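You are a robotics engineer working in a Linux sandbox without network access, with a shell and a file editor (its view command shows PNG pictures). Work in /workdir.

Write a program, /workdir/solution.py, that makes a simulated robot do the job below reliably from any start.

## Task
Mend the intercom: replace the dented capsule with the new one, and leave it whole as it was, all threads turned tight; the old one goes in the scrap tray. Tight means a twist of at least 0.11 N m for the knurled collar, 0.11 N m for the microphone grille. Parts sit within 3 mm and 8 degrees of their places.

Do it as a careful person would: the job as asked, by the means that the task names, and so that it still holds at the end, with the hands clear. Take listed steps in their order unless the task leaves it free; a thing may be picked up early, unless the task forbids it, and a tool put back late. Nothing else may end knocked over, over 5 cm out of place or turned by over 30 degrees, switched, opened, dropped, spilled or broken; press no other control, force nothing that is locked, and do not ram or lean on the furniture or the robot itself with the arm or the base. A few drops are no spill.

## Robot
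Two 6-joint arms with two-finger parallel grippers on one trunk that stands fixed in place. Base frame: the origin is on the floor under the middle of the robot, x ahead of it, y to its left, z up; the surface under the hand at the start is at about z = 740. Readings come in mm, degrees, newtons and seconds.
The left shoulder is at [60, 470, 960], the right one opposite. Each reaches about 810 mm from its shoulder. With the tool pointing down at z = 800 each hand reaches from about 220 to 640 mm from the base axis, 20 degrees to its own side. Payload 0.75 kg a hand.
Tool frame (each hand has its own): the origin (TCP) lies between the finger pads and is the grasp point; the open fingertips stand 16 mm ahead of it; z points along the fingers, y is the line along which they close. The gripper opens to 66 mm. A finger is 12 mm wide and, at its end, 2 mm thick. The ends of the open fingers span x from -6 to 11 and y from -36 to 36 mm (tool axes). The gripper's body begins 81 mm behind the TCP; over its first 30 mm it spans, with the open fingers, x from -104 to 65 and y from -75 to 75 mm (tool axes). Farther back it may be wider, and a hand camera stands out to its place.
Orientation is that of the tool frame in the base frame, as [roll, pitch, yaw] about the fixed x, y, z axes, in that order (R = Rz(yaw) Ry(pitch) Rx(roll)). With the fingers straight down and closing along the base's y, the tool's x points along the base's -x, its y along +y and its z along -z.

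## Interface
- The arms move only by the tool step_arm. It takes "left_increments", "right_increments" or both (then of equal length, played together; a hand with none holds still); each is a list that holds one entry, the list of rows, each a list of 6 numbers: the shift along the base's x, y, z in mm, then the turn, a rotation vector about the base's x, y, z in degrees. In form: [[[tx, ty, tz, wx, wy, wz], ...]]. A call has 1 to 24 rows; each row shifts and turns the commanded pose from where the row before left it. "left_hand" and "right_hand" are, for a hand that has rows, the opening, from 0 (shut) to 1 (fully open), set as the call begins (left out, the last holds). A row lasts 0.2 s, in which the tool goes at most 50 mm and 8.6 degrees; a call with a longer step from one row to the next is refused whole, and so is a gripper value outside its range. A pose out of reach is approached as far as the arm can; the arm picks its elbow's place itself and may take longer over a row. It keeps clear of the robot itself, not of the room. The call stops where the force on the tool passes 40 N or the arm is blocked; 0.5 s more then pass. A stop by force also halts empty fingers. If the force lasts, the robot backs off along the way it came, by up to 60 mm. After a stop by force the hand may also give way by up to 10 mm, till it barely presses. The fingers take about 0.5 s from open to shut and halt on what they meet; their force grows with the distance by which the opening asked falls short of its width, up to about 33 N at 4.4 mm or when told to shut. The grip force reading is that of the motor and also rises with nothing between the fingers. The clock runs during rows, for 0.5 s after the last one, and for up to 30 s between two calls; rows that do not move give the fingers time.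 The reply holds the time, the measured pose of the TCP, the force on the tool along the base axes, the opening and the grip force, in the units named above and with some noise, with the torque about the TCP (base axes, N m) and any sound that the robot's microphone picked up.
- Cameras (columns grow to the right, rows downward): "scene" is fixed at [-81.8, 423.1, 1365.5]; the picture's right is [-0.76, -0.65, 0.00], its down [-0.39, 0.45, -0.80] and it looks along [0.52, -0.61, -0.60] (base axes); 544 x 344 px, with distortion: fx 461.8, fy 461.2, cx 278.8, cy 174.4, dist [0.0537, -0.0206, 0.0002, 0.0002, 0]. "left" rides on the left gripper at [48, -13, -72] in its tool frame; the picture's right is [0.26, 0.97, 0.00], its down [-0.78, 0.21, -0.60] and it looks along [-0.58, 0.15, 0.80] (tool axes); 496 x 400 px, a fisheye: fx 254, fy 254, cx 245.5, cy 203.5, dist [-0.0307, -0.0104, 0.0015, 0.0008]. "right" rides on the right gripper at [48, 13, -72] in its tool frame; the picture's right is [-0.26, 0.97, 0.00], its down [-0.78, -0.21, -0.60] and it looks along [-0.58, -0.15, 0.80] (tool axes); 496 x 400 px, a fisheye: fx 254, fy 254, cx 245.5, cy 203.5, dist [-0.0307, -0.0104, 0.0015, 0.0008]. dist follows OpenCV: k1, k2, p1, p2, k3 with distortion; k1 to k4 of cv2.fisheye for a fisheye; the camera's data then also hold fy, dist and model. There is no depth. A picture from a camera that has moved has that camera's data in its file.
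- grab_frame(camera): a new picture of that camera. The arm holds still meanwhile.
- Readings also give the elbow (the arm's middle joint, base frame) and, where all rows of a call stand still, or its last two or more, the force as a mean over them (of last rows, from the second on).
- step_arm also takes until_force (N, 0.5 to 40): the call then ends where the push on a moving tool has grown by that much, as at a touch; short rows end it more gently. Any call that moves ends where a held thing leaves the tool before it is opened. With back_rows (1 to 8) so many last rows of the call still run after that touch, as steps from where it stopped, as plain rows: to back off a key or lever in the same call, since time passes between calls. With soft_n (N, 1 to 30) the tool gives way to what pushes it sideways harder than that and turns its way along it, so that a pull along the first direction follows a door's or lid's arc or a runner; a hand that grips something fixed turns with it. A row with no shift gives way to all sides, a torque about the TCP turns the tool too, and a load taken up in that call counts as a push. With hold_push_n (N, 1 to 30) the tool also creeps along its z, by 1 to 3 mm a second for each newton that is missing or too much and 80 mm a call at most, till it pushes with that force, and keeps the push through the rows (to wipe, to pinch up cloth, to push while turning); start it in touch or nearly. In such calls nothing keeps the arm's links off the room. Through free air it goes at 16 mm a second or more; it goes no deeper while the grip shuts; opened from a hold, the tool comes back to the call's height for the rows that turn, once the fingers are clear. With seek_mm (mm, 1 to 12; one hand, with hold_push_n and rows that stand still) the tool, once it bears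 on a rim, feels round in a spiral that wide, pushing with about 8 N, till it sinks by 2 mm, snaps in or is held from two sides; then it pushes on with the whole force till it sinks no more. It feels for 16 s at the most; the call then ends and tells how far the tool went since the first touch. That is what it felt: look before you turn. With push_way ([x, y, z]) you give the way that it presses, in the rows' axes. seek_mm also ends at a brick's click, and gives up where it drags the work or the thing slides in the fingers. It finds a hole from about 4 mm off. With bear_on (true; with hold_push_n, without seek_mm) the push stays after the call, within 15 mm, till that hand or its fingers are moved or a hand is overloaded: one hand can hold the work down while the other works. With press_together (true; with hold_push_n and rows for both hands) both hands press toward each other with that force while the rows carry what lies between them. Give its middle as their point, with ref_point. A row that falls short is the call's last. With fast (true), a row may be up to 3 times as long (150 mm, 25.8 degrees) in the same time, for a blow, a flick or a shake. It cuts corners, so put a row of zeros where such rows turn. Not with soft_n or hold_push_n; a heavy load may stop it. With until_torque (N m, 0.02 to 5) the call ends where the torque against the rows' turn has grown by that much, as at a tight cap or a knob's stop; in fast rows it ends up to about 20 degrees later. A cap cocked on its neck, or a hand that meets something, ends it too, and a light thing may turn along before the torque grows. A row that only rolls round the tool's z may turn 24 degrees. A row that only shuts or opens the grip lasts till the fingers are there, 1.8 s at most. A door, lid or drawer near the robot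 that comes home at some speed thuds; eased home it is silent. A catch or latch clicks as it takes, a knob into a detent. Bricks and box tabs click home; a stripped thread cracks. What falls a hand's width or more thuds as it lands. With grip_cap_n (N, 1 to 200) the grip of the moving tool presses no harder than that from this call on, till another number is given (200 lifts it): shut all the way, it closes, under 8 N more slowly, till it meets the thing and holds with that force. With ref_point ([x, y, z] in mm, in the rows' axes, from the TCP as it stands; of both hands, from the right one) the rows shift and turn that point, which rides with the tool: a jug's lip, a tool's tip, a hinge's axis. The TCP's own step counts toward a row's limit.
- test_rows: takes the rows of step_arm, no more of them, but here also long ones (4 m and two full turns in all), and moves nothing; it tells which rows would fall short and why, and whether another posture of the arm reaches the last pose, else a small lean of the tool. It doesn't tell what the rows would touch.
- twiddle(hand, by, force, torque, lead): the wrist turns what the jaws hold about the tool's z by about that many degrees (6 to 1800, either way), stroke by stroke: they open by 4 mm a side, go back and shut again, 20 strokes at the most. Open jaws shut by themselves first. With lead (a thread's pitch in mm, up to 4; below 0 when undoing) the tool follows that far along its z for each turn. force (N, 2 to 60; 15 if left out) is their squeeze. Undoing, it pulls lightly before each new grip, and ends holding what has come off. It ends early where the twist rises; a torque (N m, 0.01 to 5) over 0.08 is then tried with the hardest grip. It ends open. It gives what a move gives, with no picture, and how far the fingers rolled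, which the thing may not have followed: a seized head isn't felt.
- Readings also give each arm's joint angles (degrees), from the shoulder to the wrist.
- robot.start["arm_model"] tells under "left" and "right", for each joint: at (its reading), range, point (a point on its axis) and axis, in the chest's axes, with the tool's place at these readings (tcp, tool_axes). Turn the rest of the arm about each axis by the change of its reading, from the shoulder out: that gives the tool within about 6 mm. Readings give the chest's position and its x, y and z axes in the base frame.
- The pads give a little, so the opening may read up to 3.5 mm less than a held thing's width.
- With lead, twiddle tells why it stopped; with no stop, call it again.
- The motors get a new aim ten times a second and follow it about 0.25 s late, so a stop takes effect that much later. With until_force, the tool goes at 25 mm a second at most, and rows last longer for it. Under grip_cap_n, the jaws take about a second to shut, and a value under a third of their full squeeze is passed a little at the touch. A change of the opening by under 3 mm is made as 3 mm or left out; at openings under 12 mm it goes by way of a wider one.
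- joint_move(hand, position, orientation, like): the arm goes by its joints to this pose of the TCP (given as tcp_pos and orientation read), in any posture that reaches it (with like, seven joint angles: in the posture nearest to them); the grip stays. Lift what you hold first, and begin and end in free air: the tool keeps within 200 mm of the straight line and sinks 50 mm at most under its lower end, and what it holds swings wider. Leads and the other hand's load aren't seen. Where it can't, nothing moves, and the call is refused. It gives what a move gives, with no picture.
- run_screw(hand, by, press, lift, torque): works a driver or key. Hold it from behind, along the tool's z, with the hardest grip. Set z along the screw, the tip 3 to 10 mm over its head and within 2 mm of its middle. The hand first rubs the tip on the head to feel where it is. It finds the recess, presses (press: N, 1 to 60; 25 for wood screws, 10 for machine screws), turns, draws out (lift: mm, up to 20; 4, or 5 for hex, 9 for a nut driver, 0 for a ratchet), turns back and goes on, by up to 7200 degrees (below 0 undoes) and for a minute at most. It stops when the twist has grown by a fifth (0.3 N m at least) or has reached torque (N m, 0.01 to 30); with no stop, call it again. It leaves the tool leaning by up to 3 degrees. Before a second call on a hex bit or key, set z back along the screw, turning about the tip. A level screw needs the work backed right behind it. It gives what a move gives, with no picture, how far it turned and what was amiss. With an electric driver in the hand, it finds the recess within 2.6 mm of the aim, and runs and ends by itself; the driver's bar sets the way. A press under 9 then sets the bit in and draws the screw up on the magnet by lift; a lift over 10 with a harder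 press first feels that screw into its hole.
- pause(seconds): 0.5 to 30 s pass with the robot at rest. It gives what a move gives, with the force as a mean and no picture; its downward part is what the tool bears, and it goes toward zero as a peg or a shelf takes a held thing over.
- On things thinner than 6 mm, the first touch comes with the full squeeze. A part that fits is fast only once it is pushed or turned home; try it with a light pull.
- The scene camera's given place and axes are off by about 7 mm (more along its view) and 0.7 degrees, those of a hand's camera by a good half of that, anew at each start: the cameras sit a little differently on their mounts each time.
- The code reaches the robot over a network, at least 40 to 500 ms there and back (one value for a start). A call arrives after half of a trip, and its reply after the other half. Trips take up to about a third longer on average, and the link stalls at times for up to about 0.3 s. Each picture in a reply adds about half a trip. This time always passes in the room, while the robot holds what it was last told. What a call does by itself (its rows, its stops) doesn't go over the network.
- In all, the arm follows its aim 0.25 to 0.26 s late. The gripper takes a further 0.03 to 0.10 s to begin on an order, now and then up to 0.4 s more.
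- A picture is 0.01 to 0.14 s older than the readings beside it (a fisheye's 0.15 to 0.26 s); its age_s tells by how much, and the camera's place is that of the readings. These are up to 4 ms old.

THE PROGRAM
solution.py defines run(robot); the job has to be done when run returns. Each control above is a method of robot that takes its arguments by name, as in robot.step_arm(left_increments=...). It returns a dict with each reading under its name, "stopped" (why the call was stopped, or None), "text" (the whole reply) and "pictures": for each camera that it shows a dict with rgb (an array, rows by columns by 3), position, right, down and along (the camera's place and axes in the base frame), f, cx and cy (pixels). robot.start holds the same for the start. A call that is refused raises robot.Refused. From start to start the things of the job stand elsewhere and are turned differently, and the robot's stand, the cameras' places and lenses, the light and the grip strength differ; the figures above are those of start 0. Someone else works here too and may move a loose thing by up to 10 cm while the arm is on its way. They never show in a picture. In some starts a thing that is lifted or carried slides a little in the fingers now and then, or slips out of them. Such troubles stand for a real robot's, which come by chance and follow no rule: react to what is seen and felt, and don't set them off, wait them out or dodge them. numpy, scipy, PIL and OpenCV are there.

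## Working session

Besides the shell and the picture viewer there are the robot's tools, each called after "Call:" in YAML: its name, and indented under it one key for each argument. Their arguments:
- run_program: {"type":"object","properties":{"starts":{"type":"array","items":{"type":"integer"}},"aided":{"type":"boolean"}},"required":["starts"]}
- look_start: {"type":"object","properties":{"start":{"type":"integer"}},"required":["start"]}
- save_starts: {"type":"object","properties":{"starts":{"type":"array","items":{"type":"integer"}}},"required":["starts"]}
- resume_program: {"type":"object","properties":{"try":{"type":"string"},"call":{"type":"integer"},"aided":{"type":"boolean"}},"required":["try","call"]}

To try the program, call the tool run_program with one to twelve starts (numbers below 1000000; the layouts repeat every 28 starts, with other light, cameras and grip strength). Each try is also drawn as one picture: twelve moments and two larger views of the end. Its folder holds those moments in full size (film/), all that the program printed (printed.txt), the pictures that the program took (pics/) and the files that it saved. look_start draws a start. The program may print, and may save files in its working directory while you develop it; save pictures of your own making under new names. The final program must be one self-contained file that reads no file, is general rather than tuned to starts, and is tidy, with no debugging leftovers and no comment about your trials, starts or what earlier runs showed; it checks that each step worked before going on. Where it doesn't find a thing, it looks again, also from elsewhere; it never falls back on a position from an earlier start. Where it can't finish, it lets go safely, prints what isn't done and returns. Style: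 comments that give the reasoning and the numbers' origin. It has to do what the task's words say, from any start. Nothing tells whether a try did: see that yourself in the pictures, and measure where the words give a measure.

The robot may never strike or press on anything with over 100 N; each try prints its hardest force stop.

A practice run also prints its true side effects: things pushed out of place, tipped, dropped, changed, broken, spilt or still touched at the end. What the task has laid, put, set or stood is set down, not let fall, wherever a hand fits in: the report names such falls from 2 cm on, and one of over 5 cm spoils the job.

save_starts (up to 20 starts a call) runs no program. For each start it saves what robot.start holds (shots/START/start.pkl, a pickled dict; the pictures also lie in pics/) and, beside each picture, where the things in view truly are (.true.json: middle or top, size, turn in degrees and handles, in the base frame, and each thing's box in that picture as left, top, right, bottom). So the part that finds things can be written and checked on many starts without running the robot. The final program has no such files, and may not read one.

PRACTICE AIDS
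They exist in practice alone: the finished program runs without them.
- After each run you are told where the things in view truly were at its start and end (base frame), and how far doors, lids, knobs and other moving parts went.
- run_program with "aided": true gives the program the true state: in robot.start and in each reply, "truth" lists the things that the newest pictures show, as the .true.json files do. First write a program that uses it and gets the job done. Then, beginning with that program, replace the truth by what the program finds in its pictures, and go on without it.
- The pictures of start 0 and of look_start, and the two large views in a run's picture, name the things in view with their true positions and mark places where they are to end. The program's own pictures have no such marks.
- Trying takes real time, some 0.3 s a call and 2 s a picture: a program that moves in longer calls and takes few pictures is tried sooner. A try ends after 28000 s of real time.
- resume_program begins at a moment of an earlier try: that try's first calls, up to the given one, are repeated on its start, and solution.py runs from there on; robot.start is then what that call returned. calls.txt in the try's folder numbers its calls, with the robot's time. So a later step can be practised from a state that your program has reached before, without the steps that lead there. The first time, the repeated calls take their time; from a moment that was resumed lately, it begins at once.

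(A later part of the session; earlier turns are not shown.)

```bash
cd /workdir; sed -n 980,1480p solution.py
```

```text
    best = (-np.inf, None, 0)
    for yaw in range(-80, 81, 2):
        back, side, _ = np.moveaxis(offsets @ turn(UP * yaw), 2, 0)
        # It faces the microphone, so its foot runs behind the stand, whose radius is 56 mm.
        score = -1e3 * ((np.linalg.norm(flat(GRID - mic), axis=2) > 400) | ((GRID - mic) @ turn(UP * yaw) @ X < 70))
        for z, (free, shown) in zip(heights, maps):
            depth, out = back - z / np.tan(SLOPE), np.abs(side) - HALF
            # The band lies on both sides of the foot and of the two ends, and counts the other way outside.
            band = (depth > (-5 if z else -25)) * (depth < 30) * (out < 40)
            band = band * np.clip(np.maximum(-depth, out) / CELL, -1, 1)
            score = score + cv2.filter2D(2. * free - shown, -1, band, borderType=cv2.BORDER_CONSTANT)
        best = max(best, (score.max(), GRID.reshape(-1, 3)[score.argmax()] + UP * mic[2], yaw), key=lambda b: b[0])
    return best[1:]


class Table:
    """What the survey pictures show: the free mat and the leaflet, the only tall thing near the work."""

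    def __init__(self, views, mic):
        self.z = mic[2]
        self.free = ndimage.binary_closing(np.any([from_above(view, view.mat(), self.z)[0] for view in views], 0))
        self.room = CELL * ndimage.distance_transform_edt(self.free)
        hull = cv2.convexHull(np.argwhere(self.free)[:, ::-1].astype(np.int32))
        self.mat = cv2.fillConvexPoly(np.zeros(self.free.shape, np.uint8), hull, 1) > 0     # also under the things
        self.leaflet = find_leaflet(views, mic)

    def at(self, grid, points):
        index = np.clip(np.round((points - GRID[0, 0])[..., :2] / CELL).astype(int), 0, np.array(grid.shape) - 1)
        return grid[index[..., 0], index[..., 1]]

    def off_leaflet(self, points):
        """How far these points are from the leaflet, whose ends are known to 15 mm only; below 0 inside it."""
        back, side, z = np.moveaxis((points - self.leaflet[0]) @ turn(UP * self.leaflet[1]), -1, 0)
        return np.max([z * np.cos(SLOPE) - back * np.sin(SLOPE), np.abs(side) - HALF - 15, back - DEEP - 15], 0)


# ---------------------------------------------------------------- handling things

PAD = 11.       # the pads take a part this far ahead of the TCP, 5 mm from their tips
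NEAR = 300.     # nearer than this to the trunk's axis, a leaning hand would meet the robot itself
SWEEP = 120.    # the radius that the gripper's body sweeps as it rolls
MATCH = 0.46    # a fit on the right thing scores over 0.55, one on something else under 0.45
SURE = 0.53     # so much is asked where the thing may well not be there
LEANS = (-60, 36)       # beyond these, the gripper's body meets the table before the fingers do
BODY = np.array([(x, y, z) for x in np.linspace(-104, 65, 8) for y in np.linspace(-75, 75, 7) for z in (-81, -111)]
                + [(x, y, z) for x in (-45, 0, 45) for y in (-45, 0, 45) for z in (-140, -170, -200)]
                + [(x, y, -66) for x in (35, 60) for y in (-26, 0, 26)])       # the gripper, the wrist and the camera


def pose(yaw, lean=0.):
    """Tool axes with the fingers closing level. With lean > 0, the hand lies toward yaw with its camera on top."""
    return turn(UP * yaw) @ turn(Y * lean) @ DOWN


class Hand:
    """The working hand among the things on the table; it takes them, carries them and sets them down."""

    def __init__(self, robot):
        self.arm, self.idle = Arm(robot, 'right'), Arm(robot, 'left')
        self.on = [OLD, RING, COLLAR, FILTER, GRILLE]       # the parts on the stand
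        self.loose = {}                                     # the others, each as it was last seen
        self.held = None                                    # the body in the fingers, in tool axes
        self.foot = self.table = self.tray = None           # the stand's foot, and what the survey finds
        self.touched = False                                # whether the hand may have moved the stand unseen
        self.tries, self.dice = 0, np.random.default_rng(0)     # failed tries of this step; they vary the next

    @property
    def holding(self):
        return self.held.stack[0][0] if self.held else None

    def mic(self):
        return Body(BARE + [(part, part.seat) for part in self.on], self.foot)

    def bodies(self, but=None):
        return [body for part, body in self.loose.items() if part is not but]

    def on_table(self, body):
        return body.moved(np.eye(3), UP * (self.table.z - body.lowest()))

    # ------------------------------------------------------------ planning

    def crowding(self, p, R, opening, target=None, arm=None):
        """A cost for the hand coming near the table, the leaflet or a thing, or the arm being stretched."""
        fingers = np.array([(x, side * min(opening / 2 + out, 75), z) for side in (-1, 1) for x, out, z in
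                            ((10, 3, 16), (-3, 3, 14), (15, 17, -20), (-10, 17, -20), (-22, 28, -40), (30, 30, -45))])
        columns = [(b.middle, norm([b.radius, b.height / 2 * norm(b.axis[:2])]), 2 * b.middle[2] - b.lowest())
                   for b in self.bodies(target)]
        if target is not STAND:
            columns += [(self.foot, 25, self.foot[2] + self.mic().height), (self.foot, 56, self.foot[2] + 11)]
        wrist, shoulder = p - TOOL * R[:, 2], (arm or self.arm).shoulder
        # The hand comes and goes over 50 mm, upward or back along the tool.
        cost = 5 * max(max(norm(wrist + way - shoulder) for way in (0 * UP, 50 * UP, -50 * R[:, 2])) - REACH, 0) ** 2
        cost += max(NEAR - 40 - norm(flat(wrist)), 0) ** 2
        forearm = wrist + np.arange(0, 250, 25)[:, None] * unit(shoulder - wrist) - 30 * UP
        # The wanted gaps cover the error of a place seen from afar (about 10 mm) and of the tool's lean.
        for points, wanted in ((fingers @ R.T + p, 10), (forearm, 20), (BODY @ R.T + p, 25)):
            gaps = [self.table.off_leaflet(points)]
            gaps += [np.maximum(np.linalg.norm(flat(points - at), axis=1) - radius, points[:, 2] - top)
                     for at, radius, top in columns]
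            cost += sum(max(wanted - gap.min(), 0) ** 2 for gap in gaps)
            columns.append((self.tray[0], 75, self.table.z + 12))       # only the fingers may go into the tray
        floor = self.table.z + 8 * ~self.table.at(self.table.free, points)      # the board is 8 mm thick
        return cost + max((floor + 14 - points[:, 2]).max(), 0) ** 2

    def choose(self, options, opening, target=None):
        """Of options (cost, pose, poses that are to follow), gives the best pose that has room and is in reach."""
        ranked = []
        for cost, *poses in options:
            crowding = [self.crowding(p, R, opening, target) for p, R in poses]
            if max(crowding) < 400:     # that leaves the gripper's body a gap of 5 mm
                ranked.append((cost + sum(crowding) + 20 * self.tries * self.dice.random(), poses))
        for _, poses in sorted(ranked, key=lambda option: option[0])[:300]:
            if all(self.arm.reaches(p, R) for p, R in poses):
                return poses[0]
        raise Trouble('there is no room for the hand')

    def yaws(self, p):
        """All yaws, each with a small cost for leaving the one in which the lean was measured."""
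        return [(abs(off) / 15, self.arm.bearing(p) + off) for off in range(-150, 151, 15)]

    def spots(self, room, reach=530.):
        """Free places on the mat within this reach, nearest to the microphone first."""
        points = GRID[::3, ::3][self.table.room[::3, ::3] > room] + UP * self.table.z
        away = lambda p: np.linalg.norm(flat(points - p), axis=1)
        good = ((away(self.arm.shoulder) > 330) & (away(self.arm.shoulder) < reach) & (away(0 * UP) > NEAR)
                & (away(self.foot) > 75 + room) & (away(self.tray[0]) > 80 + room)
                & (self.table.off_leaflet(points) > 30 + room) & (self.table.off_leaflet(points + 190 * UP) > SWEEP))
        for body in self.bodies():
            good &= away(body.middle) > 45 + room
        return points[good][np.argsort(away(self.foot)[good])]

    def resting_at(self, spot, R):
        """The TCP at which the held part, with the tool turned so, rests on a spot."""
        hanging = self.held.moved(R, 0 * UP)
        return spot - flat(hanging.middle) - UP * hanging.lowest()

    # ------------------------------------------------------------ moving and looking

    def safe_height(self):
        """At this height of the TCP, fingers and load pass 15 mm over the tallest thing."""
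        hang = max(norm(self.held.foot), norm(self.held.at(self.held.height))) if self.held else 0
        return self.foot[2] + self.mic().height + 15 + max(hang, 25)

    def detour(self, start, goal):
        """The waypoints, none or one, that take the gripper round the leaflet's corner on the shoulder's side."""
        def gap(*points):
            return self.table.off_leaflet(np.linspace(points[:-1], points[1:], 20) + 81 * UP).min()

        wanted = min(SWEEP, gap(start, start), gap(goal, goal)) - 5
        if gap(start, goal) > wanted:
            return []
        inward = unit(flat(self.arm.shoulder - (start + goal) / 2))
        vias = [np.maximum(start + share * (goal - start) + out * inward, [NEAR - 40, -np.inf, 0])
                for out in range(20, 200, 20) for share in (0.5, 0.3, 0.7)]
        return [max(vias, key=lambda via: min(gap(start, via, goal), wanted))]

    def rise(self, pace=35., **options):
        if self.arm.p[2] < self.safe_height() - 3:
            self.arm.go(self.arm.drawn_in(flat(self.arm.p) + UP * self.safe_height(), self.arm.R), pace=pace, **options)

    def travel(self, p, R):
        """Goes up, across and down."""
        arm = self.arm
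        if norm(flat(p - arm.p)) > 25 or angle(R[:, 2], arm.R[:, 2]) > 10:
            self.rise()
            over = arm.drawn_in(flat(p) + UP * max(self.safe_height(), p[2]), R)
            for via in self.detour(arm.p, over) if self.table else []:
                arm.go(via, pose(arm.bearing(via) - arm.side * arm.q[5]))
            arm.go(over, R)
        elif angle(R[:, 0], arm.R[:, 0]) > 10:
            arm.go(flat(arm.p) + UP * max(arm.p[2], p[2]), R)
        arm.go(p, R, pace=20)

    def look_down(self, p, height, yaw=0., ahead=-15.):
        """A picture of a place, so far ahead of the fingers, or from as near as the arm and the leaflet allow."""
        R, back = pose(self.arm.bearing(p) + yaw), unit(flat(self.arm.shoulder - p))
        p = flat(p) + ahead * R[:, 0] + UP * (self.foot[2] + height)
        for _ in range(60):
            if norm(p + UP * TOOL - self.arm.shoulder) < REACH - 10 and (
                    self.table is None or self.table.off_leaflet(np.r_[BODY, [TIP * UP]] @ R.T + p).min() > 30):
                break
            p = p + 5 * back
        self.travel(np.maximum(p, [NEAR - 40, -np.inf, 0]), R)
        return self.arm.look()

    def see(self, view, body, radius, tilt=0.5):
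        """The body as this picture shows it, within radius mm of where it should be."""
        others = [self.held.moved(*view.tool)] if self.held else []
        # Heights are read right to 4 mm with the tool upright, and to 16 mm with it leaning far.
        depth = min(radius, 4 + 14 * norm(view.tool[0][:2, 2]))
        seen = fit(view, search(view, body, radius, depth, tilt=tilt, others=others), tilt=tilt, others=others)
        # A short search can't stray to another thing, and from close by little of the paint may be in sight.
        if seen.match < MATCH - 0.08 * (radius < 7) and seen.support < 0.9:
            raise Lost(body.stack[0][0])
        return seen

    def see_mic(self, view, radius):
        """Updates the stand's place. The work is at its top, so any error of lean is left to its foot."""
        seen = self.see(view, self.mic(), radius, 2.)
        self.foot, self.touched = seen.at(seen.height - 10) - UP * (seen.height - 10), False
        return self.mic()

    def sitting(self, view, part):
        """How far over its seat a part sits on the stand; None if it is not there."""
        rest = [Body(BARE + [(other, other.seat) for other in self.on if other is not part], self.foot)]
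        seen = max((fit(view, Body(part, self.foot + UP * height), (0.3, 0.3, 3), 0.5, rest, (3, 2, 1.5))
                    for height in range(part.seat, part.entry + 4, 2)), key=lambda body: body.match)
        # The sum is over 1.1 for a part that is there, and under 0.95 on what lies beneath it.
        return seen.foot[2] - self.foot[2] - part.seat if seen.support + seen.match > 1.02 else None

    def inspect(self, stack, place):
        """The body that lies at this place, if it is one of this kind. Its pose shows best from near by and aslant."""
        def close(p):
            return norm(flat(p - place)) < 50

        def room(yaw):      # the hand stands back to the side on which it has most room
            p = flat(place) + 50 * pose(self.arm.bearing(place) + yaw)[:, 0]
            return min(p[0] - NEAR, 0) + min(norm(flat(p - self.foot)) - 170, 0) - abs(yaw) / 10

        found = []
        for yaw in sorted(range(-120, 121, 60), key=room)[:2:-1]:
            near = norm(flat(place - self.foot)) < 190
            view = self.look_down(place, max(110, near * (self.mic().height + 15)), yaw, 50)
            found += [body for body in find(view, stack, self.table.z, close, [self.mic()], self.perch(place))
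                      if body.match > SURE and self.table.off_leaflet(body.middle) > body.radius - 15]
            # One that has tipped over, or is far from the picture's middle, gets a second look.
            if found and found[0].axis[2] > 0.9 and norm(flat(found[0].middle - place)) < 20:
                break
            place = found[0].middle if found else place
        return max(found, key=lambda body: body.match, default=None)

    def perch(self, place):
        """How high over the mat a thing may lie here: the stand's foot, the board and the tray raise it."""
        return 6. if self.table.at(self.table.room, place) > 15 and norm(flat(place - self.foot)) > 70 else 20.

    def locate(self, part, near):
        """Looks for a loose part round a place, and then farther out."""
        stack, tried = self.loose[part].stack if part in self.loose else part, []

        def allowed(p):
            return (self.table.at(self.table.mat, p) and self.table.off_leaflet(p) > -5
                    and norm(flat(p - self.foot)) > 35
                    and all(norm(flat(p - body.middle)) > body.radius + 8 for body in self.bodies(part) + tried))

        self.arm.grip(OPEN)
        for offset in ((0, 0), (100, 0), (-100, 0), (0, -150), (0, 150),
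                       (-120, -150), (-120, 150), (0, -300), (0, 300)):
            yaw = (0, 60, -60)[self.tries % 3]      # the fingers then hide other places
            view = self.look_down(near + turn(UP * self.arm.bearing(near))[:, :2] @ offset, 165, yaw)
            for body in find(view, stack, self.table.z, allowed, [self.mic()], 20.):
                if body.match > MATCH and allowed(body.middle):
                    tried.append(body)
                    seen = self.inspect(stack, body.middle)
                    if seen:
                        self.loose[part] = seen
                        return
        raise Trouble(f'the {part.name} is nowhere to be seen')

    # ------------------------------------------------------------ taking and letting go

    def close_in(self, body, grip, x, R, see, backs=(50, 12, 0)):
        """Brings the open fingers round a body, looking at it from these distances on the way."""
        for count, back in enumerate(backs + backs[-1:] * 4):
            goal = body.at(grip) - R @ [x, 0, PAD + back]
            # At the last distance, it is corrected till the miss is within a picture's noise, or later thrice that.
            miss = norm((goal - self.arm.p) * [1, 1, 0.6]) / (1.6 if back else 0.8)
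            if count >= len(backs) and miss < (1 if count < len(backs) + 2 else 3):
                return body
            if back > 30 and count == 0:
                self.travel(goal, R)
            else:
                self.arm.settle(goal, R, within=1.2 if back else 0.6)
            body = see(self.arm.look(), body, 22 if back > 30 else 4)
        raise Trouble('the fingers do not get to their place')

    def shut(self, part, body):
        """Shuts the fingers on a body, softly first so as not to knock it over."""
        arm = self.arm
        held = body.moved(arm.R.T, -arm.R.T @ arm.p)
        for _ in range(5):      # under a light squeeze the fingers may take longer than the call
            width = arm.width
            arm.grip(part.shut, min(part.force, 6))
            if arm.width < 2 * body.radius + 1 and (not part.shut or arm.width > width - 1):
                break
        arm.grip(part.shut, part.force)
        # The pads bring it to the middle between them.
        self.held, arm.heard = Body(held.stack, held.foot * [1, 0, 1], held.axis * [1, 0, 1]), ''
        self.check_grip()

    def check_grip(self):
        """Every part is over 19 mm thick, and the opening reads 3.5 mm low at most.

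        The robot's word that a thing has left the tool is not relied on: it says so too when foam yields.
        """
        if self.arm.width < 14:
            raise Lost(self.forget())

    def forget(self):
        """Books the held part as lost, somewhere under the hand."""
        part, where = self.holding, self.held.moved(self.arm.R, self.arm.p)
        self.held = None
        if part not in self.on:
            self.loose[part] = self.on_table(Body(where.stack, where.foot))
        return part

    def check_held(self, view):
        """Measures where the part sits in the fingers, in which it may have slid, or swung about the pads."""
        self.check_grip()
        part, axis, view = self.holding, self.held.axis, copy(view)
        # The work is done in tool axes, stretched so that a squashed part is round again.
        squash = np.array([1, min((self.arm.width + 0.7) / (2 * part.radius), 1) if part.shut else 1, 1])
        view.R, view.t = squash[:, None] * self.arm.mount.R, self.arm.mount.t / squash

        def best(swings, radius, tilt, slides=(0,)):
            guesses = [Body(self.held.stack, self.held.at(-slid), axis).moved(E, PAD * UP - E @ (PAD * UP))
                       for E in (turn(Y * a) for a in swings) for slid in slides]
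            return max((search(view, guess, radius, 0, (4, 0.3, 4), (0.1, tilt, 0.1), plane=Y) for guess in guesses),
                       key=lambda body: body.support + body.match)

        seen, swung = best([0], 2, 0.1), best([-24, -12, 0, 12, 24], 9, 5)
        if swung.support < 0.6 and axis[2] < -0.9:      # held upright it scores more, unless it has slid far down
            swung = best([-24, -12, 0, 12, 24], 9, 5, np.arange(0, part.height / 2 + 1, 9))
        # A free fit of the lean is only good to 2 degrees, so it must be clearly better, and clearly different.
        if swung.support > seen.support + 0.12:
            if angle(swung.axis, axis) > 4:
                seen, axis = swung, swung.axis
            else:
                slid = Body(seen.stack, swung.middle - axis * seen.height / 2, axis)
                seen = fit(view, slid, (4, 0.3, 4), 0.1, (), (2, 1.5))
        beyond = (TIP * UP - seen.foot) @ axis > seen.height        # then what is seen lies below the fingers
        if seen.match > MATCH - 0.1 and not beyond:
            self.held = Body(seen.stack, seen.foot * [1, 0, 1], axis * [1, 0, 1])
        elif part.shut and (beyond or painted(view, self.held.coat(view)) < 0.1):
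            raise Lost(self.forget())       # on soft parts the fingers do not shut, so their opening can't tell

    def held_lean(self):
        """By how much the held part leans when the tool is upright, counted as in pose."""
        return float(np.degrees(np.arctan2(-self.held.axis[0], -self.held.axis[2])))

    def held_well(self, lean):
        """Whether the held part leans by less than this, and has not slid down by a quarter of its height."""
        part = self.holding
        return abs(self.held_lean()) < lean and self.held.foot[2] < PAD + part.grip + max(part.height / 4, 4)

    def let_go(self, back=45.):
        arm, where = self.arm, self.held.moved(self.arm.R, self.arm.p)
        arm.relax()
        arm.grip(self.holding.opening)
        self.held = None
        if back:
            arm.go(arm.p - back * arm.R[:, 2], pace=8)
        return where

    def pick(self, part, carrier=None, wanted=0.):
        """Takes a loose part from the table, or from the carrier that it sits on, with the hand leaning as wanted.

        One that does not stand upright is taken with the hand leaning toward its top, as far as
        there is room, so that it can be set down more upright.
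        """
        owner = carrier or part
        body = self.loose[owner]
        grip = dict(body.stack)[part] + part.grip
        tipped = angle(body.axis, UP)
        if tipped < 30:
            body = Body(body.stack, body.foot)
            ways = [(cost + 20 * abs(lean - wanted), pose(yaw, lean))
                    for cost, yaw in self.yaws(body.foot) for lean in (0, -15, -30, -45)]
        elif tipped > 150:
            ways = [(cost + 100 * (lean < 1), pose(yaw, lean))
                    for cost, yaw in self.yaws(body.foot) for lean in (LEANS[1], 0, -20, -40)]
        else:
            # To reach farther, the hand may also lean round the part's axis, till the lower finger nears the table.
            most = np.degrees(np.arcsin(max(body.radius - 9, 0) / (part.opening / 2 + 3)))
            ways = [(100 * (flip or tipped - lean + LEANS[0] > part.slant - 4)     # these take a further regrip
                     + abs(lean - LEANS[1] * (not flip)) + 5 * abs(side),
                     turn(side * unit(flat(body.axis))) @ pose(heading(body.axis) + 180 * flip, lean))
                    for flip in (False, True) for lean in range(LEANS[1], -45, -9) for side in (0, most, -most)]
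        _, R = self.choose([(cost, (body.at(grip) - R @ [part.x, 0, PAD], R)) for cost, R in ways], part.opening, owner)
        self.arm.grip(part.opening)
        tilt = 0.2 if tipped < 30 and R[2, 2] < -0.99 else 3.
        # Where fingertips or gripper come within 5 mm of the table, the last of the way is felt.
        felt, x = tilt > 1 or grip < 8, part.x if tilt < 1 else 1.
        body = self.close_in(body, grip, x, R, partial(self.see, tilt=tilt), (50, 22, 10) if felt else (50, 12, 0))
        if felt and self.arm.feel(body.at(grip) - R @ [x, 0, PAD], R):
            self.arm.relax()
        if carrier:
            self.loose[carrier], body = Body(carrier, body.foot), Body(part, body.at(grip - part.grip), body.axis)
        else:
            del self.loose[part]
        self.shut(part, body)
        self.arm.go(self.arm.p + 30 * UP, pace=3 if carrier else 8)
        self.check_held(self.arm.look())

    def settings(self, tipped, slant):
        """Options to let the held part go so far tipped, within slant degrees; lying, it must be fit to be righted."""
        part, wanted, options = self.holding, wrap(tipped - self.held_lean()), []
        easy = abs(wanted) < 20 and not tipped
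        leans = {float(np.clip(wanted, LEANS[0] + spare, LEANS[1])) for spare in (1, 4, 7, 10)}
        for rank, spot in enumerate(self.spots(40)[:120:4] if easy else self.spots(40, 560)[::8]):
            for cost, yaw in self.yaws(spot)[::2]:
                for lean in [lean for lean in sorted(leans) if abs(lean - wanted) < slant]:
                    R = pose(yaw, lean)
                    poses = [(self.resting_at(spot, R), R)]
                    laid = self.held.moved(R, poses[0][0])
                    for slew in (-12, 12) if tipped else ():        # it slews by up to 10 degrees as it is let go
                        R = pose(slew + (heading(laid.axis) if abs(tipped) < 180 else yaw), LEANS[1])
                        poses.append((laid.at(part.grip) - R @ [part.x, 0, PAD], R))
                    # A lying part may roll a little, so it is best where it has room.
                    cost_of_spot = 2 * rank if easy else max(80 - self.table.at(self.table.room, spot), 0)
                    options.append((cost + cost_of_spot + 100 * ((lean - wanted) / slant) ** 2, *poses))
        return options

    def set_down(self):
        """Sets the held part on a free place: upright, or else on its side, or else on its head."""
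        part = self.holding
        side = angle(resting(self.held.stack, 0)[-1].axis, UP)
        for tipped, slant in ((0, part.slant), (side, 20), (-side, 20), (180, part.slant)):
            with suppress(Trouble):
                p, R = self.choose(self.settings(tipped, slant), part.opening)
                break
        else:
            raise Trouble(f'there is no room to set the {part.name} down')
        self.lower_at(p, R, 8 if R[2, 2] < -0.94 and not tipped else 16)
        self.loose[part] = self.on_table(self.let_go())

    def lower_at(self, p, R, doubt):
        """Lowers the held part till it touches, within doubt mm of the TCP's being at p."""
        self.travel(p + UP * (doubt + 15), R)
        before = self.held.moved(R, p).lowest()
        self.check_held(self.arm.look())
        p = p + UP * (before - self.held.moved(R, p).lowest())
        self.arm.settle(p + UP * doubt, R, within=1.5)
        for _ in range(3):      # friction can feign a touch, so one that comes early is tried again
            self.arm.feel(p - UP * (3 if self.holding.shut else doubt), R)
            if self.arm.p[2] < p[2] + doubt / 2:
                break

    def stand_up(self, part):
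        """Ends with the part standing upright on the table."""
        for regrips_left in (3, 2, 1, 0):
            if not self.held and angle(self.loose[part].axis, UP) < 30:
                return
            if not regrips_left:
                raise Trouble(f'the {part.name} does not stay upright')
            if not self.held:
                self.pick(part)
            self.set_down()
            self.review(part)

    def review(self, part):
        """Looks how a loose part lies, and searches for it if it is gone."""
        body = self.loose[part]
        self.arm.grip(OPEN)
        seen = self.inspect(body.stack, body.middle)
        if not seen:
            self.locate(part, body.middle)
        elif abs(body.axis[2]) < 0.5 and seen.axis @ body.axis < -0.7:
            # Lying, its two ends may look alike; it has not turned over since it was laid.
            self.loose[part] = Body(seen.stack, seen.at(seen.height), -seen.axis)
        else:
            self.loose[part] = seen

    def fetch(self, part):
        """Ends with the part in the fingers, upright and in line with the tool."""
        for _ in range(5):
            if not self.held:
                self.pick(part)
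            if self.held_well(6):
                return
            self.stand_up(part)
        raise Trouble(f'the {part.name} could not be taken upright')


# ---------------------------------------------------------------- the job

TABLE = 740.        # the table's height as the task gives it; the microphone's foot then tells it better
WORK = 562.         # the farthest from the shoulder at which an upright tool can rise over the microphone
FAR = 700.          # the farthest at which a hand that leans by 30 degrees sets a thing in the tray
NECK = 50.          # the height at which the stand itself is taken
TRIES = 8           # of each step
CREEP = 4.5         # the pads creep down under a push; on the collar, 7 mm would bring them onto the stand
TIGHT = 0.21        # N m over the running twist: 0.11 is asked, and the wrist's friction varies by 0.06


class Job(Hand):
    """The steps of the repair."""

    def __init__(self, robot):
        super().__init__(robot)
        # Besides a step that fails and a call that is refused, an odd picture may break the geometry down.
        self.mishaps = Trouble, robot.Refused, ValueError, LookupError
        self.views = self.home = None       # the survey's pictures; the microphone's own place and turn
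        self.tight = {COLLAR, GRILLE}
        self.turned = dict.fromkeys(self.tight, 720.)       # degrees by which each is screwed on: two turns when tight

    def survey(self):
        """Finds the microphone, measures the arm against it, and maps the table."""
        arm = self.arm
        self.idle.sync()
        self.idle.rest()
        arm.wake()
```

```bash
cd /workdir; sed -n 1480,1993p solution.py
```

```text
        arm.wake()
        views, found, stack = [], [], BARE + [(GRILLE, GRILLE.seat)]
        # From 270 mm up, the first three pictures cover the table; the others are for a second try.
        for count, place in enumerate(((370, -400), (370, -170), (310, 10), (430, -250), (280, -250), (250, 0))):
            arm.go([*place, TABLE + 270], DOWN)
            views.append(arm.look())
            found += [body for body in find_mic(views[-1], stack, TABLE) if body.match > 0.7]
            if found and count >= 2:
                break
        else:
            raise Trouble('the microphone is nowhere to be seen')
        self.foot = max(found, key=lambda body: body.match).foot
        self.measure_arm()
        self.map_table(views)
        self.home = self.foot, self.button()

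    def measure_arm(self):
        """Measures slack and lean. The microphone stands upright, so what lean it seems to have is the tool's."""
        arm = self.arm
        self.look_down(self.foot, 200)
        arm.measure_slack()
        for height, radius in ((200, 35), (160, 8), (150, 3)):
            view = self.look_down(self.foot, height)
            seen = self.see(view, self.mic(), radius, 3.)
            fix, p = swing(seen.axis, UP), view.tool[1]
            arm.tilt = turn(UP * arm.bearing(p)).T @ turn_of(fix @ arm.lean(p))
            self.foot = p + fix @ (seen.foot - p)

    def map_table(self, views):
        """Places the survey pictures anew, now that the lean is known, and finds the flat things."""
        arm, errors, weights = self.arm, [], []
        views = [arm.placed(view) for view in views]
        # The bearing at which they show the microphone tells how far the tool is turned about the vertical.
        for view in views:
            seen, p = search(view, self.mic(), 25, tilt=1), view.tool[1]
            if seen.match > 0.6:
                shown = view.on_plane(view.project(seen.foot), self.foot)
                errors.append(wrap(heading(self.foot - p) - heading(shown - p)))
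                weights.append(norm(flat(self.foot - p)) ** 2)
        arm.tilt = turn_of(turn(UP * np.dot(errors, weights) / (sum(weights) + 60 ** 2)) @ turn(arm.tilt))
        self.views = [arm.placed(view) for view in views]
        self.table = Table(self.views, self.foot)
        self.tray = find_slab(self.views, 'red', (120, 90), self.table.z + 12)[1:]

    def button(self):
        """The bearing of the stand's button, which tells how the stand is turned."""
        for yaw in (0, 120, -120):
            view = self.look_down(self.foot, 160, yaw)
            bearing = button_bearing(view, self.see_mic(view, 15).foot)
            if bearing is not None:
                return bearing
        raise Trouble('the button of the microphone is not to be seen')

    def find_new(self):
        """The new capsule is on its green board or beside it. It gets righted before anything is opened."""
        if NEW not in self.loose and not self.held:
            self.locate(NEW, find_slab(self.views, 'green', (80, 80), self.table.z + 8)[1])
        self.stand_up(NEW)

    # ------------------------------------------------------------ at the microphone

    def close_on_mic(self, height, x, R, backs):
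        return self.close_in(self.mic(), height, x, R, lambda view, _, radius: self.see_mic(view, radius), backs)

    def drag(self, goal, degrees=0.):
        """Slides and turns the closed microphone, held by its neck: that is too low to tip it, and loosens nothing."""
        arm = self.arm
        far = max(self.foot, goal, key=lambda p: norm(p - arm.shoulder))
        poses = [(lean, pose(arm.bearing(far), -lean)) for lean in range(0, 41, 5)]
        _, R = self.choose([(lean, (far + NECK * UP - PAD * R[:, 2], R)) for lean, R in poses], OPEN, STAND)
        arm.grip(OPEN)
        self.close_on_mic(NECK + 0., 3, R, (110, 70, 35, 0))
        self.touched = True
        arm.grip(0, 6)
        arm.grip(0)
        arm.go(arm.p + flat(goal - self.foot), turn(UP * np.clip(degrees, -90, 90)) @ arm.R, pace=3, spin=4, learn=0.)
        self.foot = flat(goal) + UP * self.foot[2]
        arm.relax()
        arm.grip(OPEN)
        arm.go(arm.p - 100 * arm.R[:, 2], pace=8)
        self.see_mic(self.look_down(self.foot, 170), 20)

    def draw_near(self):
        """Brings a microphone that stands too far out within reach; it is put back in the end."""
        for _ in range(3):
            out = flat(self.foot - self.arm.shoulder)
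            if norm(out) < WORK:
                return
            self.drag(self.foot - unit(out) * (norm(out) - WORK + 12))
        raise Trouble('the microphone stays out of reach')

    def put_back(self):
        for _ in range(4):
            turned = wrap(self.home[1] - self.button())
            if norm(flat(self.home[0] - self.foot)) < 15 and abs(turned) < 12:
                return
            self.drag(self.home[0], turned)
        raise Trouble('the microphone does not stay where it stood')

    def grasp(self, part, roll=0., near=False, up=0.):
        """Takes hold of a part on the stand, up mm over its seat, with the last joint at this angle."""
        arm = self.arm
        arm.grip(part.opening)
        if near:
            arm.roll(roll - arm.q[5])
        mic = self.close_on_mic(part.seat + up + part.grip, part.x, pose(arm.bearing(self.foot) - roll),
                                (0,) if near else (max(50, part.height - part.grip + 30), 12, 0))
        stack = [(OLD, 0), (RING, RING.seat - OLD.seat)] if part is OLD else part
        self.touched = True
        self.shut(part, Body(stack, mic.at(part.seat + up)))

    def lift_off(self):
        """Lifts the held part clear if it is free.

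        Friction in the joints hides the microphone's weight, so the picture has to tell whether
        the hand has risen from the stand or taken it along.
        """
        arm, start, foot, on = self.arm, self.arm.p, self.foot, self.on
        arm.go(start + 11 * UP, pace=2, learn=0.)
        for degrees in (-12, 12):       # a twist frees what only binds by friction
            arm.rock(degrees * UP, arm.aim[0] + arm.aim[1] @ self.held.foot)
        self.check_grip()
        self.on = [part for part in on if part not in dict(self.held.stack)]
        view = arm.look()
        others = [self.held.moved(*view.tool)]
        seen = max((search(view, self.mic().moved(np.eye(3), share * (arm.p - start)), 3, tilt=2, others=others)
                    for share in (0, 0.5, 1)), key=lambda body: body.support)
        if (arm.p - start)[2] - (seen.foot - foot)[2] < 3.5:
            self.on = on
            arm.go(start, pace=2, learn=0.)
            return False
        arm.go(flat(start) + UP * (foot[2] + self.mic().height + 12 + self.held.foot[2]), pace=5)
        view = arm.look()
        self.check_held(view)
        self.see_mic(view, 4)
        return True

    def loosen(self):
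        """Undoes a tight thread. The stand alone holds only about 0.2 N m on the mat; pressing on it adds to that."""
        arm = self.arm
        start = arm.p, arm.R_read
        for load in (10, 18, 26):
            arm.push(-load, start)
            arm.roll(-60)
            if self.twist(4) > -0.14 or arm.p[2] < start[0][2] - CREEP:
                break
        arm.push(0, start)

    def unscrew(self, part):
        """Turns it off in strokes, and tries a lift after each once the thread should be at its end."""
        arm = self.arm
        for stroke in range(8):
            self.grasp(part, ROLL, stroke > 0)
            if part in self.tight:
                self.loosen()
                self.tight.remove(part)
            arm.roll(-ROLL - arm.q[5])
            self.turned[part] = max(self.turned[part] - 2 * ROLL, 0)
            if not self.turned[part] and self.lift_off():
                return
            self.let_go(0)
        self.tight.add(part)        # the stand has turned along
        raise Trouble(f'the {part.name} does not come off')

    def pull(self):
        """Works the old capsule loose by rocking it under a pull. A pull alone would lift the whole microphone."""
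        arm = self.arm
        self.grasp(OLD)
        start = arm.p, arm.R_read
        for force, size in ((4, 2), (4, 3), (7, 3), (7, 4), (7, 5)):
            arm.push(force, start)
            axis, pivot, now = arm.R[:, 0], arm.aim[0] - 26 * UP, 0
            for goal in (size, -size) * 3:
                if 'pop' not in arm.heard:
                    arm.rock(axis * (goal - now), pivot)
                    now = goal
            arm.rock(axis * -now, pivot)
            if 'pop' in arm.heard:
                break
        if not self.lift_off():
            raise Trouble('the dented capsule does not come out')

    def take_off(self, part):
        """The ring comes off on the old capsule, where it keeps its shape and is easy to take again."""
        if part in self.on:
            if part is OLD:
                self.pull()
            elif part is FILTER:
                self.grasp(part)
                if not self.lift_off():
                    raise Trouble('the pop filter does not come off')
            else:
                self.unscrew(part)
        if self.held:
            self.set_down()

    def lower_on(self, part, aside):
        """Centres the held part over the stand by sight, but for `aside`, and lowers it; tells if it got home."""
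        arm, top = self.arm, self.mic().height

        def over(height):
            return self.foot + aside + UP * height - R @ self.held.foot

        for gap in (25, 10, 3, 3):
            R = pose(arm.bearing(self.foot), -self.held_lean())
            if gap > 20:
                self.travel(over(top + gap), R)
            else:
                arm.settle(over(top + gap), R, 1.2 if gap > 5 else 0.5, self.held.foot)
            view = arm.look()
            self.check_held(view)
            if not self.held_well(15):
                raise Trouble(f'the {part.name} has shifted in the fingers')
            self.see_mic(view, 22 if gap > 20 else 3)
        self.touched = True
        # The tool strays by 2 mm or more on a long way down, so it is centred again just over the close fit.
        if part.entry < top - 2 and self.work_down(over(part.entry + 3), R):
            arm.settle(over(part.entry + 3), R, 0.5, self.held.foot)
        # Heights at a touch are good to about 1 mm.
        return self.work_down(over(part.seat + part.thread + 1.8), R, 4.3 if part.shut else 8)

    def work_down(self, p, R, beyond=0.):
        """Lowers the held part to a place, and on till it touches, by so many mm at most; tells if it got there.

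        Where it catches on a rim, it is stirred under a light push, each time in a wider circle.
        """
        arm = self.arm
        for radius in (0.5, 2.5, 4, None):
            touched = arm.feel(p - UP * beyond, R, 2.)
            if touched and radius and arm.p[2] > p[2]:
                arm.push(-5, (p, arm.lean(p).T @ R))
                arm.stir(radius)
            self.check_grip()
            if not touched or arm.p[2] < p[2]:
                return True
        return False

    def press_home(self):
        """Presses harder step by step till the capsule snaps in. The robot itself stops at 40 N."""
        arm = self.arm
        # Pads that hold its 26 mm flange, not its 20 mm body, would meet the socket before it is home.
        if self.held and (arm.width > 22.5 or self.tries):
            self.let_go(0)
        if not self.held:
            self.grasp(NEW, up=2)
        start = arm.p, arm.R_read
        for force in range(10, 43, 4):
            if arm.push(-force, start) or 'snap' in arm.heard:
                break
        arm.relax()
        # Without the sound, a light pull has to tell.
        if 'snap' not in arm.heard and self.lift_off():
            raise Trouble('the new capsule does not snap in')

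    def put_on(self, part):
        """Sets a part on the stand and looks whether it sits in its place."""
        arm = self.arm
        if part not in self.on:
            if part is RING and self.holding is not RING and RING not in self.loose:
                self.stand_up(OLD)
                self.pick(RING, OLD)
            else:
                self.fetch(part)
            # Where sight is off by a little, it is so each time: later tries aim 1 mm to each side.
            for aside in (0 * X, 0 * X, X, Y, -X, -Y):
                if self.lower_on(part, aside):
                    break
                arm.go(flat(arm.p) + UP * (self.foot[2] + self.mic().height + 12 + self.held.foot[2]), pace=5, learn=0.)
            else:
                raise Trouble(f'the {part.name} does not go on')
            self.on.append(part)
        if part is NEW:
            self.press_home()
        for _ in range(3):
            if self.held:
                self.let_go()
            up = self.seat_gap(part)
            if part is RING or up < part.thread + 3:       # the collar takes the ring along to its seat
                return
            self.grasp(part, up=up)
            arm.feel(arm.p - UP * (up + 3), arm.R)
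        raise Trouble(f'the {part.name} does not sit in its place')

    def seat_gap(self, part):
        view = self.look_down(self.foot, self.mic().height + 30)
        self.see_mic(view, 6)
        up = self.sitting(view, part)
        if up is None:
            self.on.remove(part)
            self.loose[part] = self.on_table(Body(part, self.foot))
            raise Lost(part)
        return up

    def twist(self, count):
        """The torque against tightening, as a mean: one reading has a noise of 0.025 N m."""
        readings = [self.arm.torque[2]]
        for _ in range(count - 1):
            self.arm.send([self.arm.aim])
            readings.append(self.arm.torque[2])
        return float(np.mean(readings))

    def tighten(self, part):
        """Screws it down in steps, reading the twist after each.

        Once it is seated, the twist rises over 20 to 40 degrees, and then the thread is at its end.
        """
        arm, running, firm = self.arm, [], 0
        for stroke in range(10):
            # Pads on the corners of its facets slip onto the flats and sink; they are then best where they are.
            self.grasp(part, arm.q[5] if stroke and arm.q[5] < ROLL - 60 else -ROLL, stroke > 0)
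            step, lowest = 15., arm.p[2] - CREEP
            arm.push(-14)       # keeps the stand from turning along below 0.4 N m
            while arm.q[5] < ROLL and arm.p[2] > lowest:
                arm.roll(step)
                self.turned[part] += step
                self.check_grip()
                base = np.clip(np.median(running or [0.05]), 0, 0.08)
                twist = self.twist(1)
                if twist > base + 0.08:
                    twist = self.twist(6)
                else:
                    running.append(twist)
                # If the stand slides after all, the twist stays level; 0.16 N m is then enough.
                firm = firm + step if twist > base + 0.16 else 0
                if twist > base + TIGHT or firm > 35:
                    self.tight.add(part)
                    self.let_go()
                    return
                step = float(np.clip((base + TIGHT - twist) / 0.012, 4, 15))
            self.let_go(0)
        raise Trouble(f'the {part.name} does not get tight')

    def screw_on(self, part):
        """A thread that gets tight in under half of its two turns has gone on cocked."""
        if part not in self.on:
            self.turned[part] = 0.
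            self.tight.discard(part)
        self.put_on(part)
        if part not in self.tight:
            self.tighten(part)
        if self.turned[part] < 360:
            self.take_off(part)
            raise Trouble(f'the {part.name} went on cocked')
        self.seat_gap(part)

    # ------------------------------------------------------------ the scrap tray

    def reaching(self, arm, spot, most):
        """Ways to set the held part on a spot, as (cost, pose), with the hand leaning out by so much at most."""
        turns = [(off, lean) for off in (-60, -30, -15, 0, 15, 30, 60) for lean in range(0, most + 1, 10)]
        return [(lean + abs(off) / 5, (self.resting_at(spot, R), R))
                for off, lean in turns for R in [pose(arm.bearing(spot) + off, -lean)]]

    def over_tray(self):
        """A pose that sets the held capsule on the tray's floor, which is 4 mm thick."""
        middle, yaw = self.tray
        options = [(cost + 1.5 * norm([x, y]), way) for x in (-20, 0, 20) for y in (-10, 0, 10)
                   for cost, way in self.reaching(self.arm, middle + turn(UP * yaw) @ [x, y, -8], 40)]
        return self.choose(options, OLD.opening)

    def pass_on(self):
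        """Sets the old capsule down where the other hand has room for it, and goes on with that one."""
        arm, options = self.arm, []
        if self.held or norm(flat(self.loose[OLD].middle - self.idle.shoulder)) > WORK:
            if not self.held:
                self.stand_up(OLD)
                self.pick(OLD, wanted=-15)      # then it is upright enough with the hand leaning by 0 to 30 degrees
            spots = self.spots(30, FAR - 20)
            for spot in spots[np.argsort(np.linalg.norm(spots - self.idle.shoulder, axis=1))][:150:3]:
                taking = min(cost + self.crowding(*way, OLD.opening, arm=self.idle)
                             for cost, way in self.reaching(self.idle, spot, 30))
                options += [(cost + taking + 3 * angle(way[1] @ self.held.axis, UP), way)
                            for cost, way in self.reaching(arm, spot, 30)]
            self.lower_at(*self.choose(options, OLD.opening), 14)
            self.loose[OLD] = self.on_table(self.let_go())
        self.clear()
        arm.rest()
        self.arm, self.idle = self.idle, arm
        self.arm.wake()
        self.measure_arm()
        self.review(OLD)

    def see_tray(self, view):
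        share, *tray = find_slab([view], 'red', (120, 90), self.table.z + 12)
        if share > 0.4:     # it scores about 0.9 in plain view, the button or a drawing under 0.2
            self.tray = tray
        return share > 0.4

    def in_tray(self, point):
        return bool((np.abs((point - self.tray[0]) @ turn(UP * self.tray[1]))[:2] < (55, 40)).all())

    def scrap(self):
        if norm(flat(self.tray[0] - self.arm.shoulder)) > max(FAR, norm(flat(self.tray[0] - self.idle.shoulder))):
            self.pass_on()
        if not any(self.see_tray(self.look_down(self.tray[0] + [x, y, 0], 220))
                   for x, y in ((0, 0), (0, -120), (0, 120), (-120, 0))):
            raise Trouble('the scrap tray is nowhere to be seen')
        if not self.held:
            if self.in_tray(self.loose[OLD].middle):
                return
            self.pick(OLD)
        # A leaning tool is read differently, so the tray is measured once more from that pose.
        p, R = self.over_tray()
        self.travel(p - 70 * R[:, 2] + 30 * UP, R)
        if not self.see_tray(self.arm.look()):
            raise Trouble('the scrap tray is not where it was')
        self.lower_at(*self.over_tray(), 16)
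        self.loose[OLD] = self.let_go(60)
        found = find(self.arm.look(), OLD, self.table.z + 4, self.in_tray)
        if not found or found[0].match < MATCH:
            raise Trouble('the dented capsule is not to be seen in the tray')

    # ------------------------------------------------------------ the whole

    def steps(self):
        return ([('survey the table', self.survey), ('find the new capsule', self.find_new),
                 ('bring the microphone within reach', self.draw_near)]
                + [(f'take off the {part.name}', partial(self.take_off, part))
                   for part in (GRILLE, FILTER, COLLAR, OLD)]
                + [(f'put on the {part.name}', partial(self.screw_on if part.thread else self.put_on, part))
                   for part in (NEW, RING, COLLAR, FILTER, GRILLE)]
                + [('leave the microphone in its place', self.put_back), ('scrap the dented capsule', self.scrap)])

    def clear(self):
        """Lets go of what is fast on the stand, and lifts the hand over everything."""
        arm = self.arm
        arm.sag, arm.slack = arm.usual
        arm.relax()
        if self.holding in self.on:
            self.let_go(0)
        if self.held:
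            self.rise(6, learn=0.)
            with suppress(Lost):
                self.check_held(arm.look())
        if not self.held and arm.width < 35:
            arm.grip(45)
        self.rise(6, learn=0.)

    def next_parts(self):
        """The parts that fit on the stand as it is now; one that has slipped may have fallen there."""
        return [part for layer in STACKING[len(self.on):][:1] for part in layer]

    def find_again(self):
        """Finds the microphone; if someone else has moved it, its new place is the one to leave it in."""
        stacks = [self.mic().stack] + [self.mic().stack + [(part, part.seat)] for part in self.next_parts()]
        for offset in ((0, 0), (0, -110), (0, 110), (-110, 0), (110, 0)):
            view = self.look_down(self.foot + [*offset, 0], 210)
            found = [body for stack in stacks for body in find_mic(view, stack, self.table.z) if body.match > 0.6]
            if found:
                foot, self.foot = self.foot, max(found, key=lambda body: body.match).foot
                if norm(self.foot - foot) > 20 and not self.touched:
                    self.home = self.foot, self.button()
                return
        raise Trouble('the microphone is nowhere to be seen')

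    def book_if_on(self, view, part):
        """Books a loose part as being on the stand, if the picture shows it there."""
        before, self.on = self.on, self.on + [shape for shape, _ in self.loose[part].stack]
        with suppress(Lost):
            self.see_mic(view, 15)
            if self.sitting(view, part) is not None:
                del self.loose[part]
                return True
        self.on = before
        return False

    def take_stock(self):
        """After a mishap, looks where everything is."""
        self.clear()
        self.arm.sync()
        self.find_again()
        if self.held:
            return
        view = self.look_down(self.foot, 140, 60 * (self.tries % 3 - 1))
        if not any(self.book_if_on(view, part) for part in self.next_parts() if part in self.loose):
            self.see_mic(view, 15)
        for part in list(self.loose):
            self.review(part)

    def attempt(self, step):
        """Each step starts from whatever state it finds, so it can be tried again after a mishap."""
        for self.tries in range(TRIES):
            try:
                if self.tries and self.table:
                    self.take_stock()
                return step()
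            except self.mishaps as trouble:
                if self.tries == TRIES - 1:
                    raise
                print(f'Trying again, since {trouble}.')

    def withdraw(self):
        """Sets down what is still held, and leaves the hand over everything."""
        self.clear()
        if self.held:
            self.set_down()
            self.clear()


def run(robot):
    job = Job(robot)
    steps = job.steps()
    try:
        while steps:
            job.attempt(steps[0][1])
            del steps[0]
        print('The intercom is mended.')
    except job.mishaps as trouble:
        print(f'Giving up, since {trouble}. Not done: {"; ".join(name for name, _ in steps)}.')
    try:
        if job.table:
            job.attempt(job.withdraw)
    except job.mishaps as trouble:
        print(f'The hand could not be withdrawn, since {trouble}.')
```

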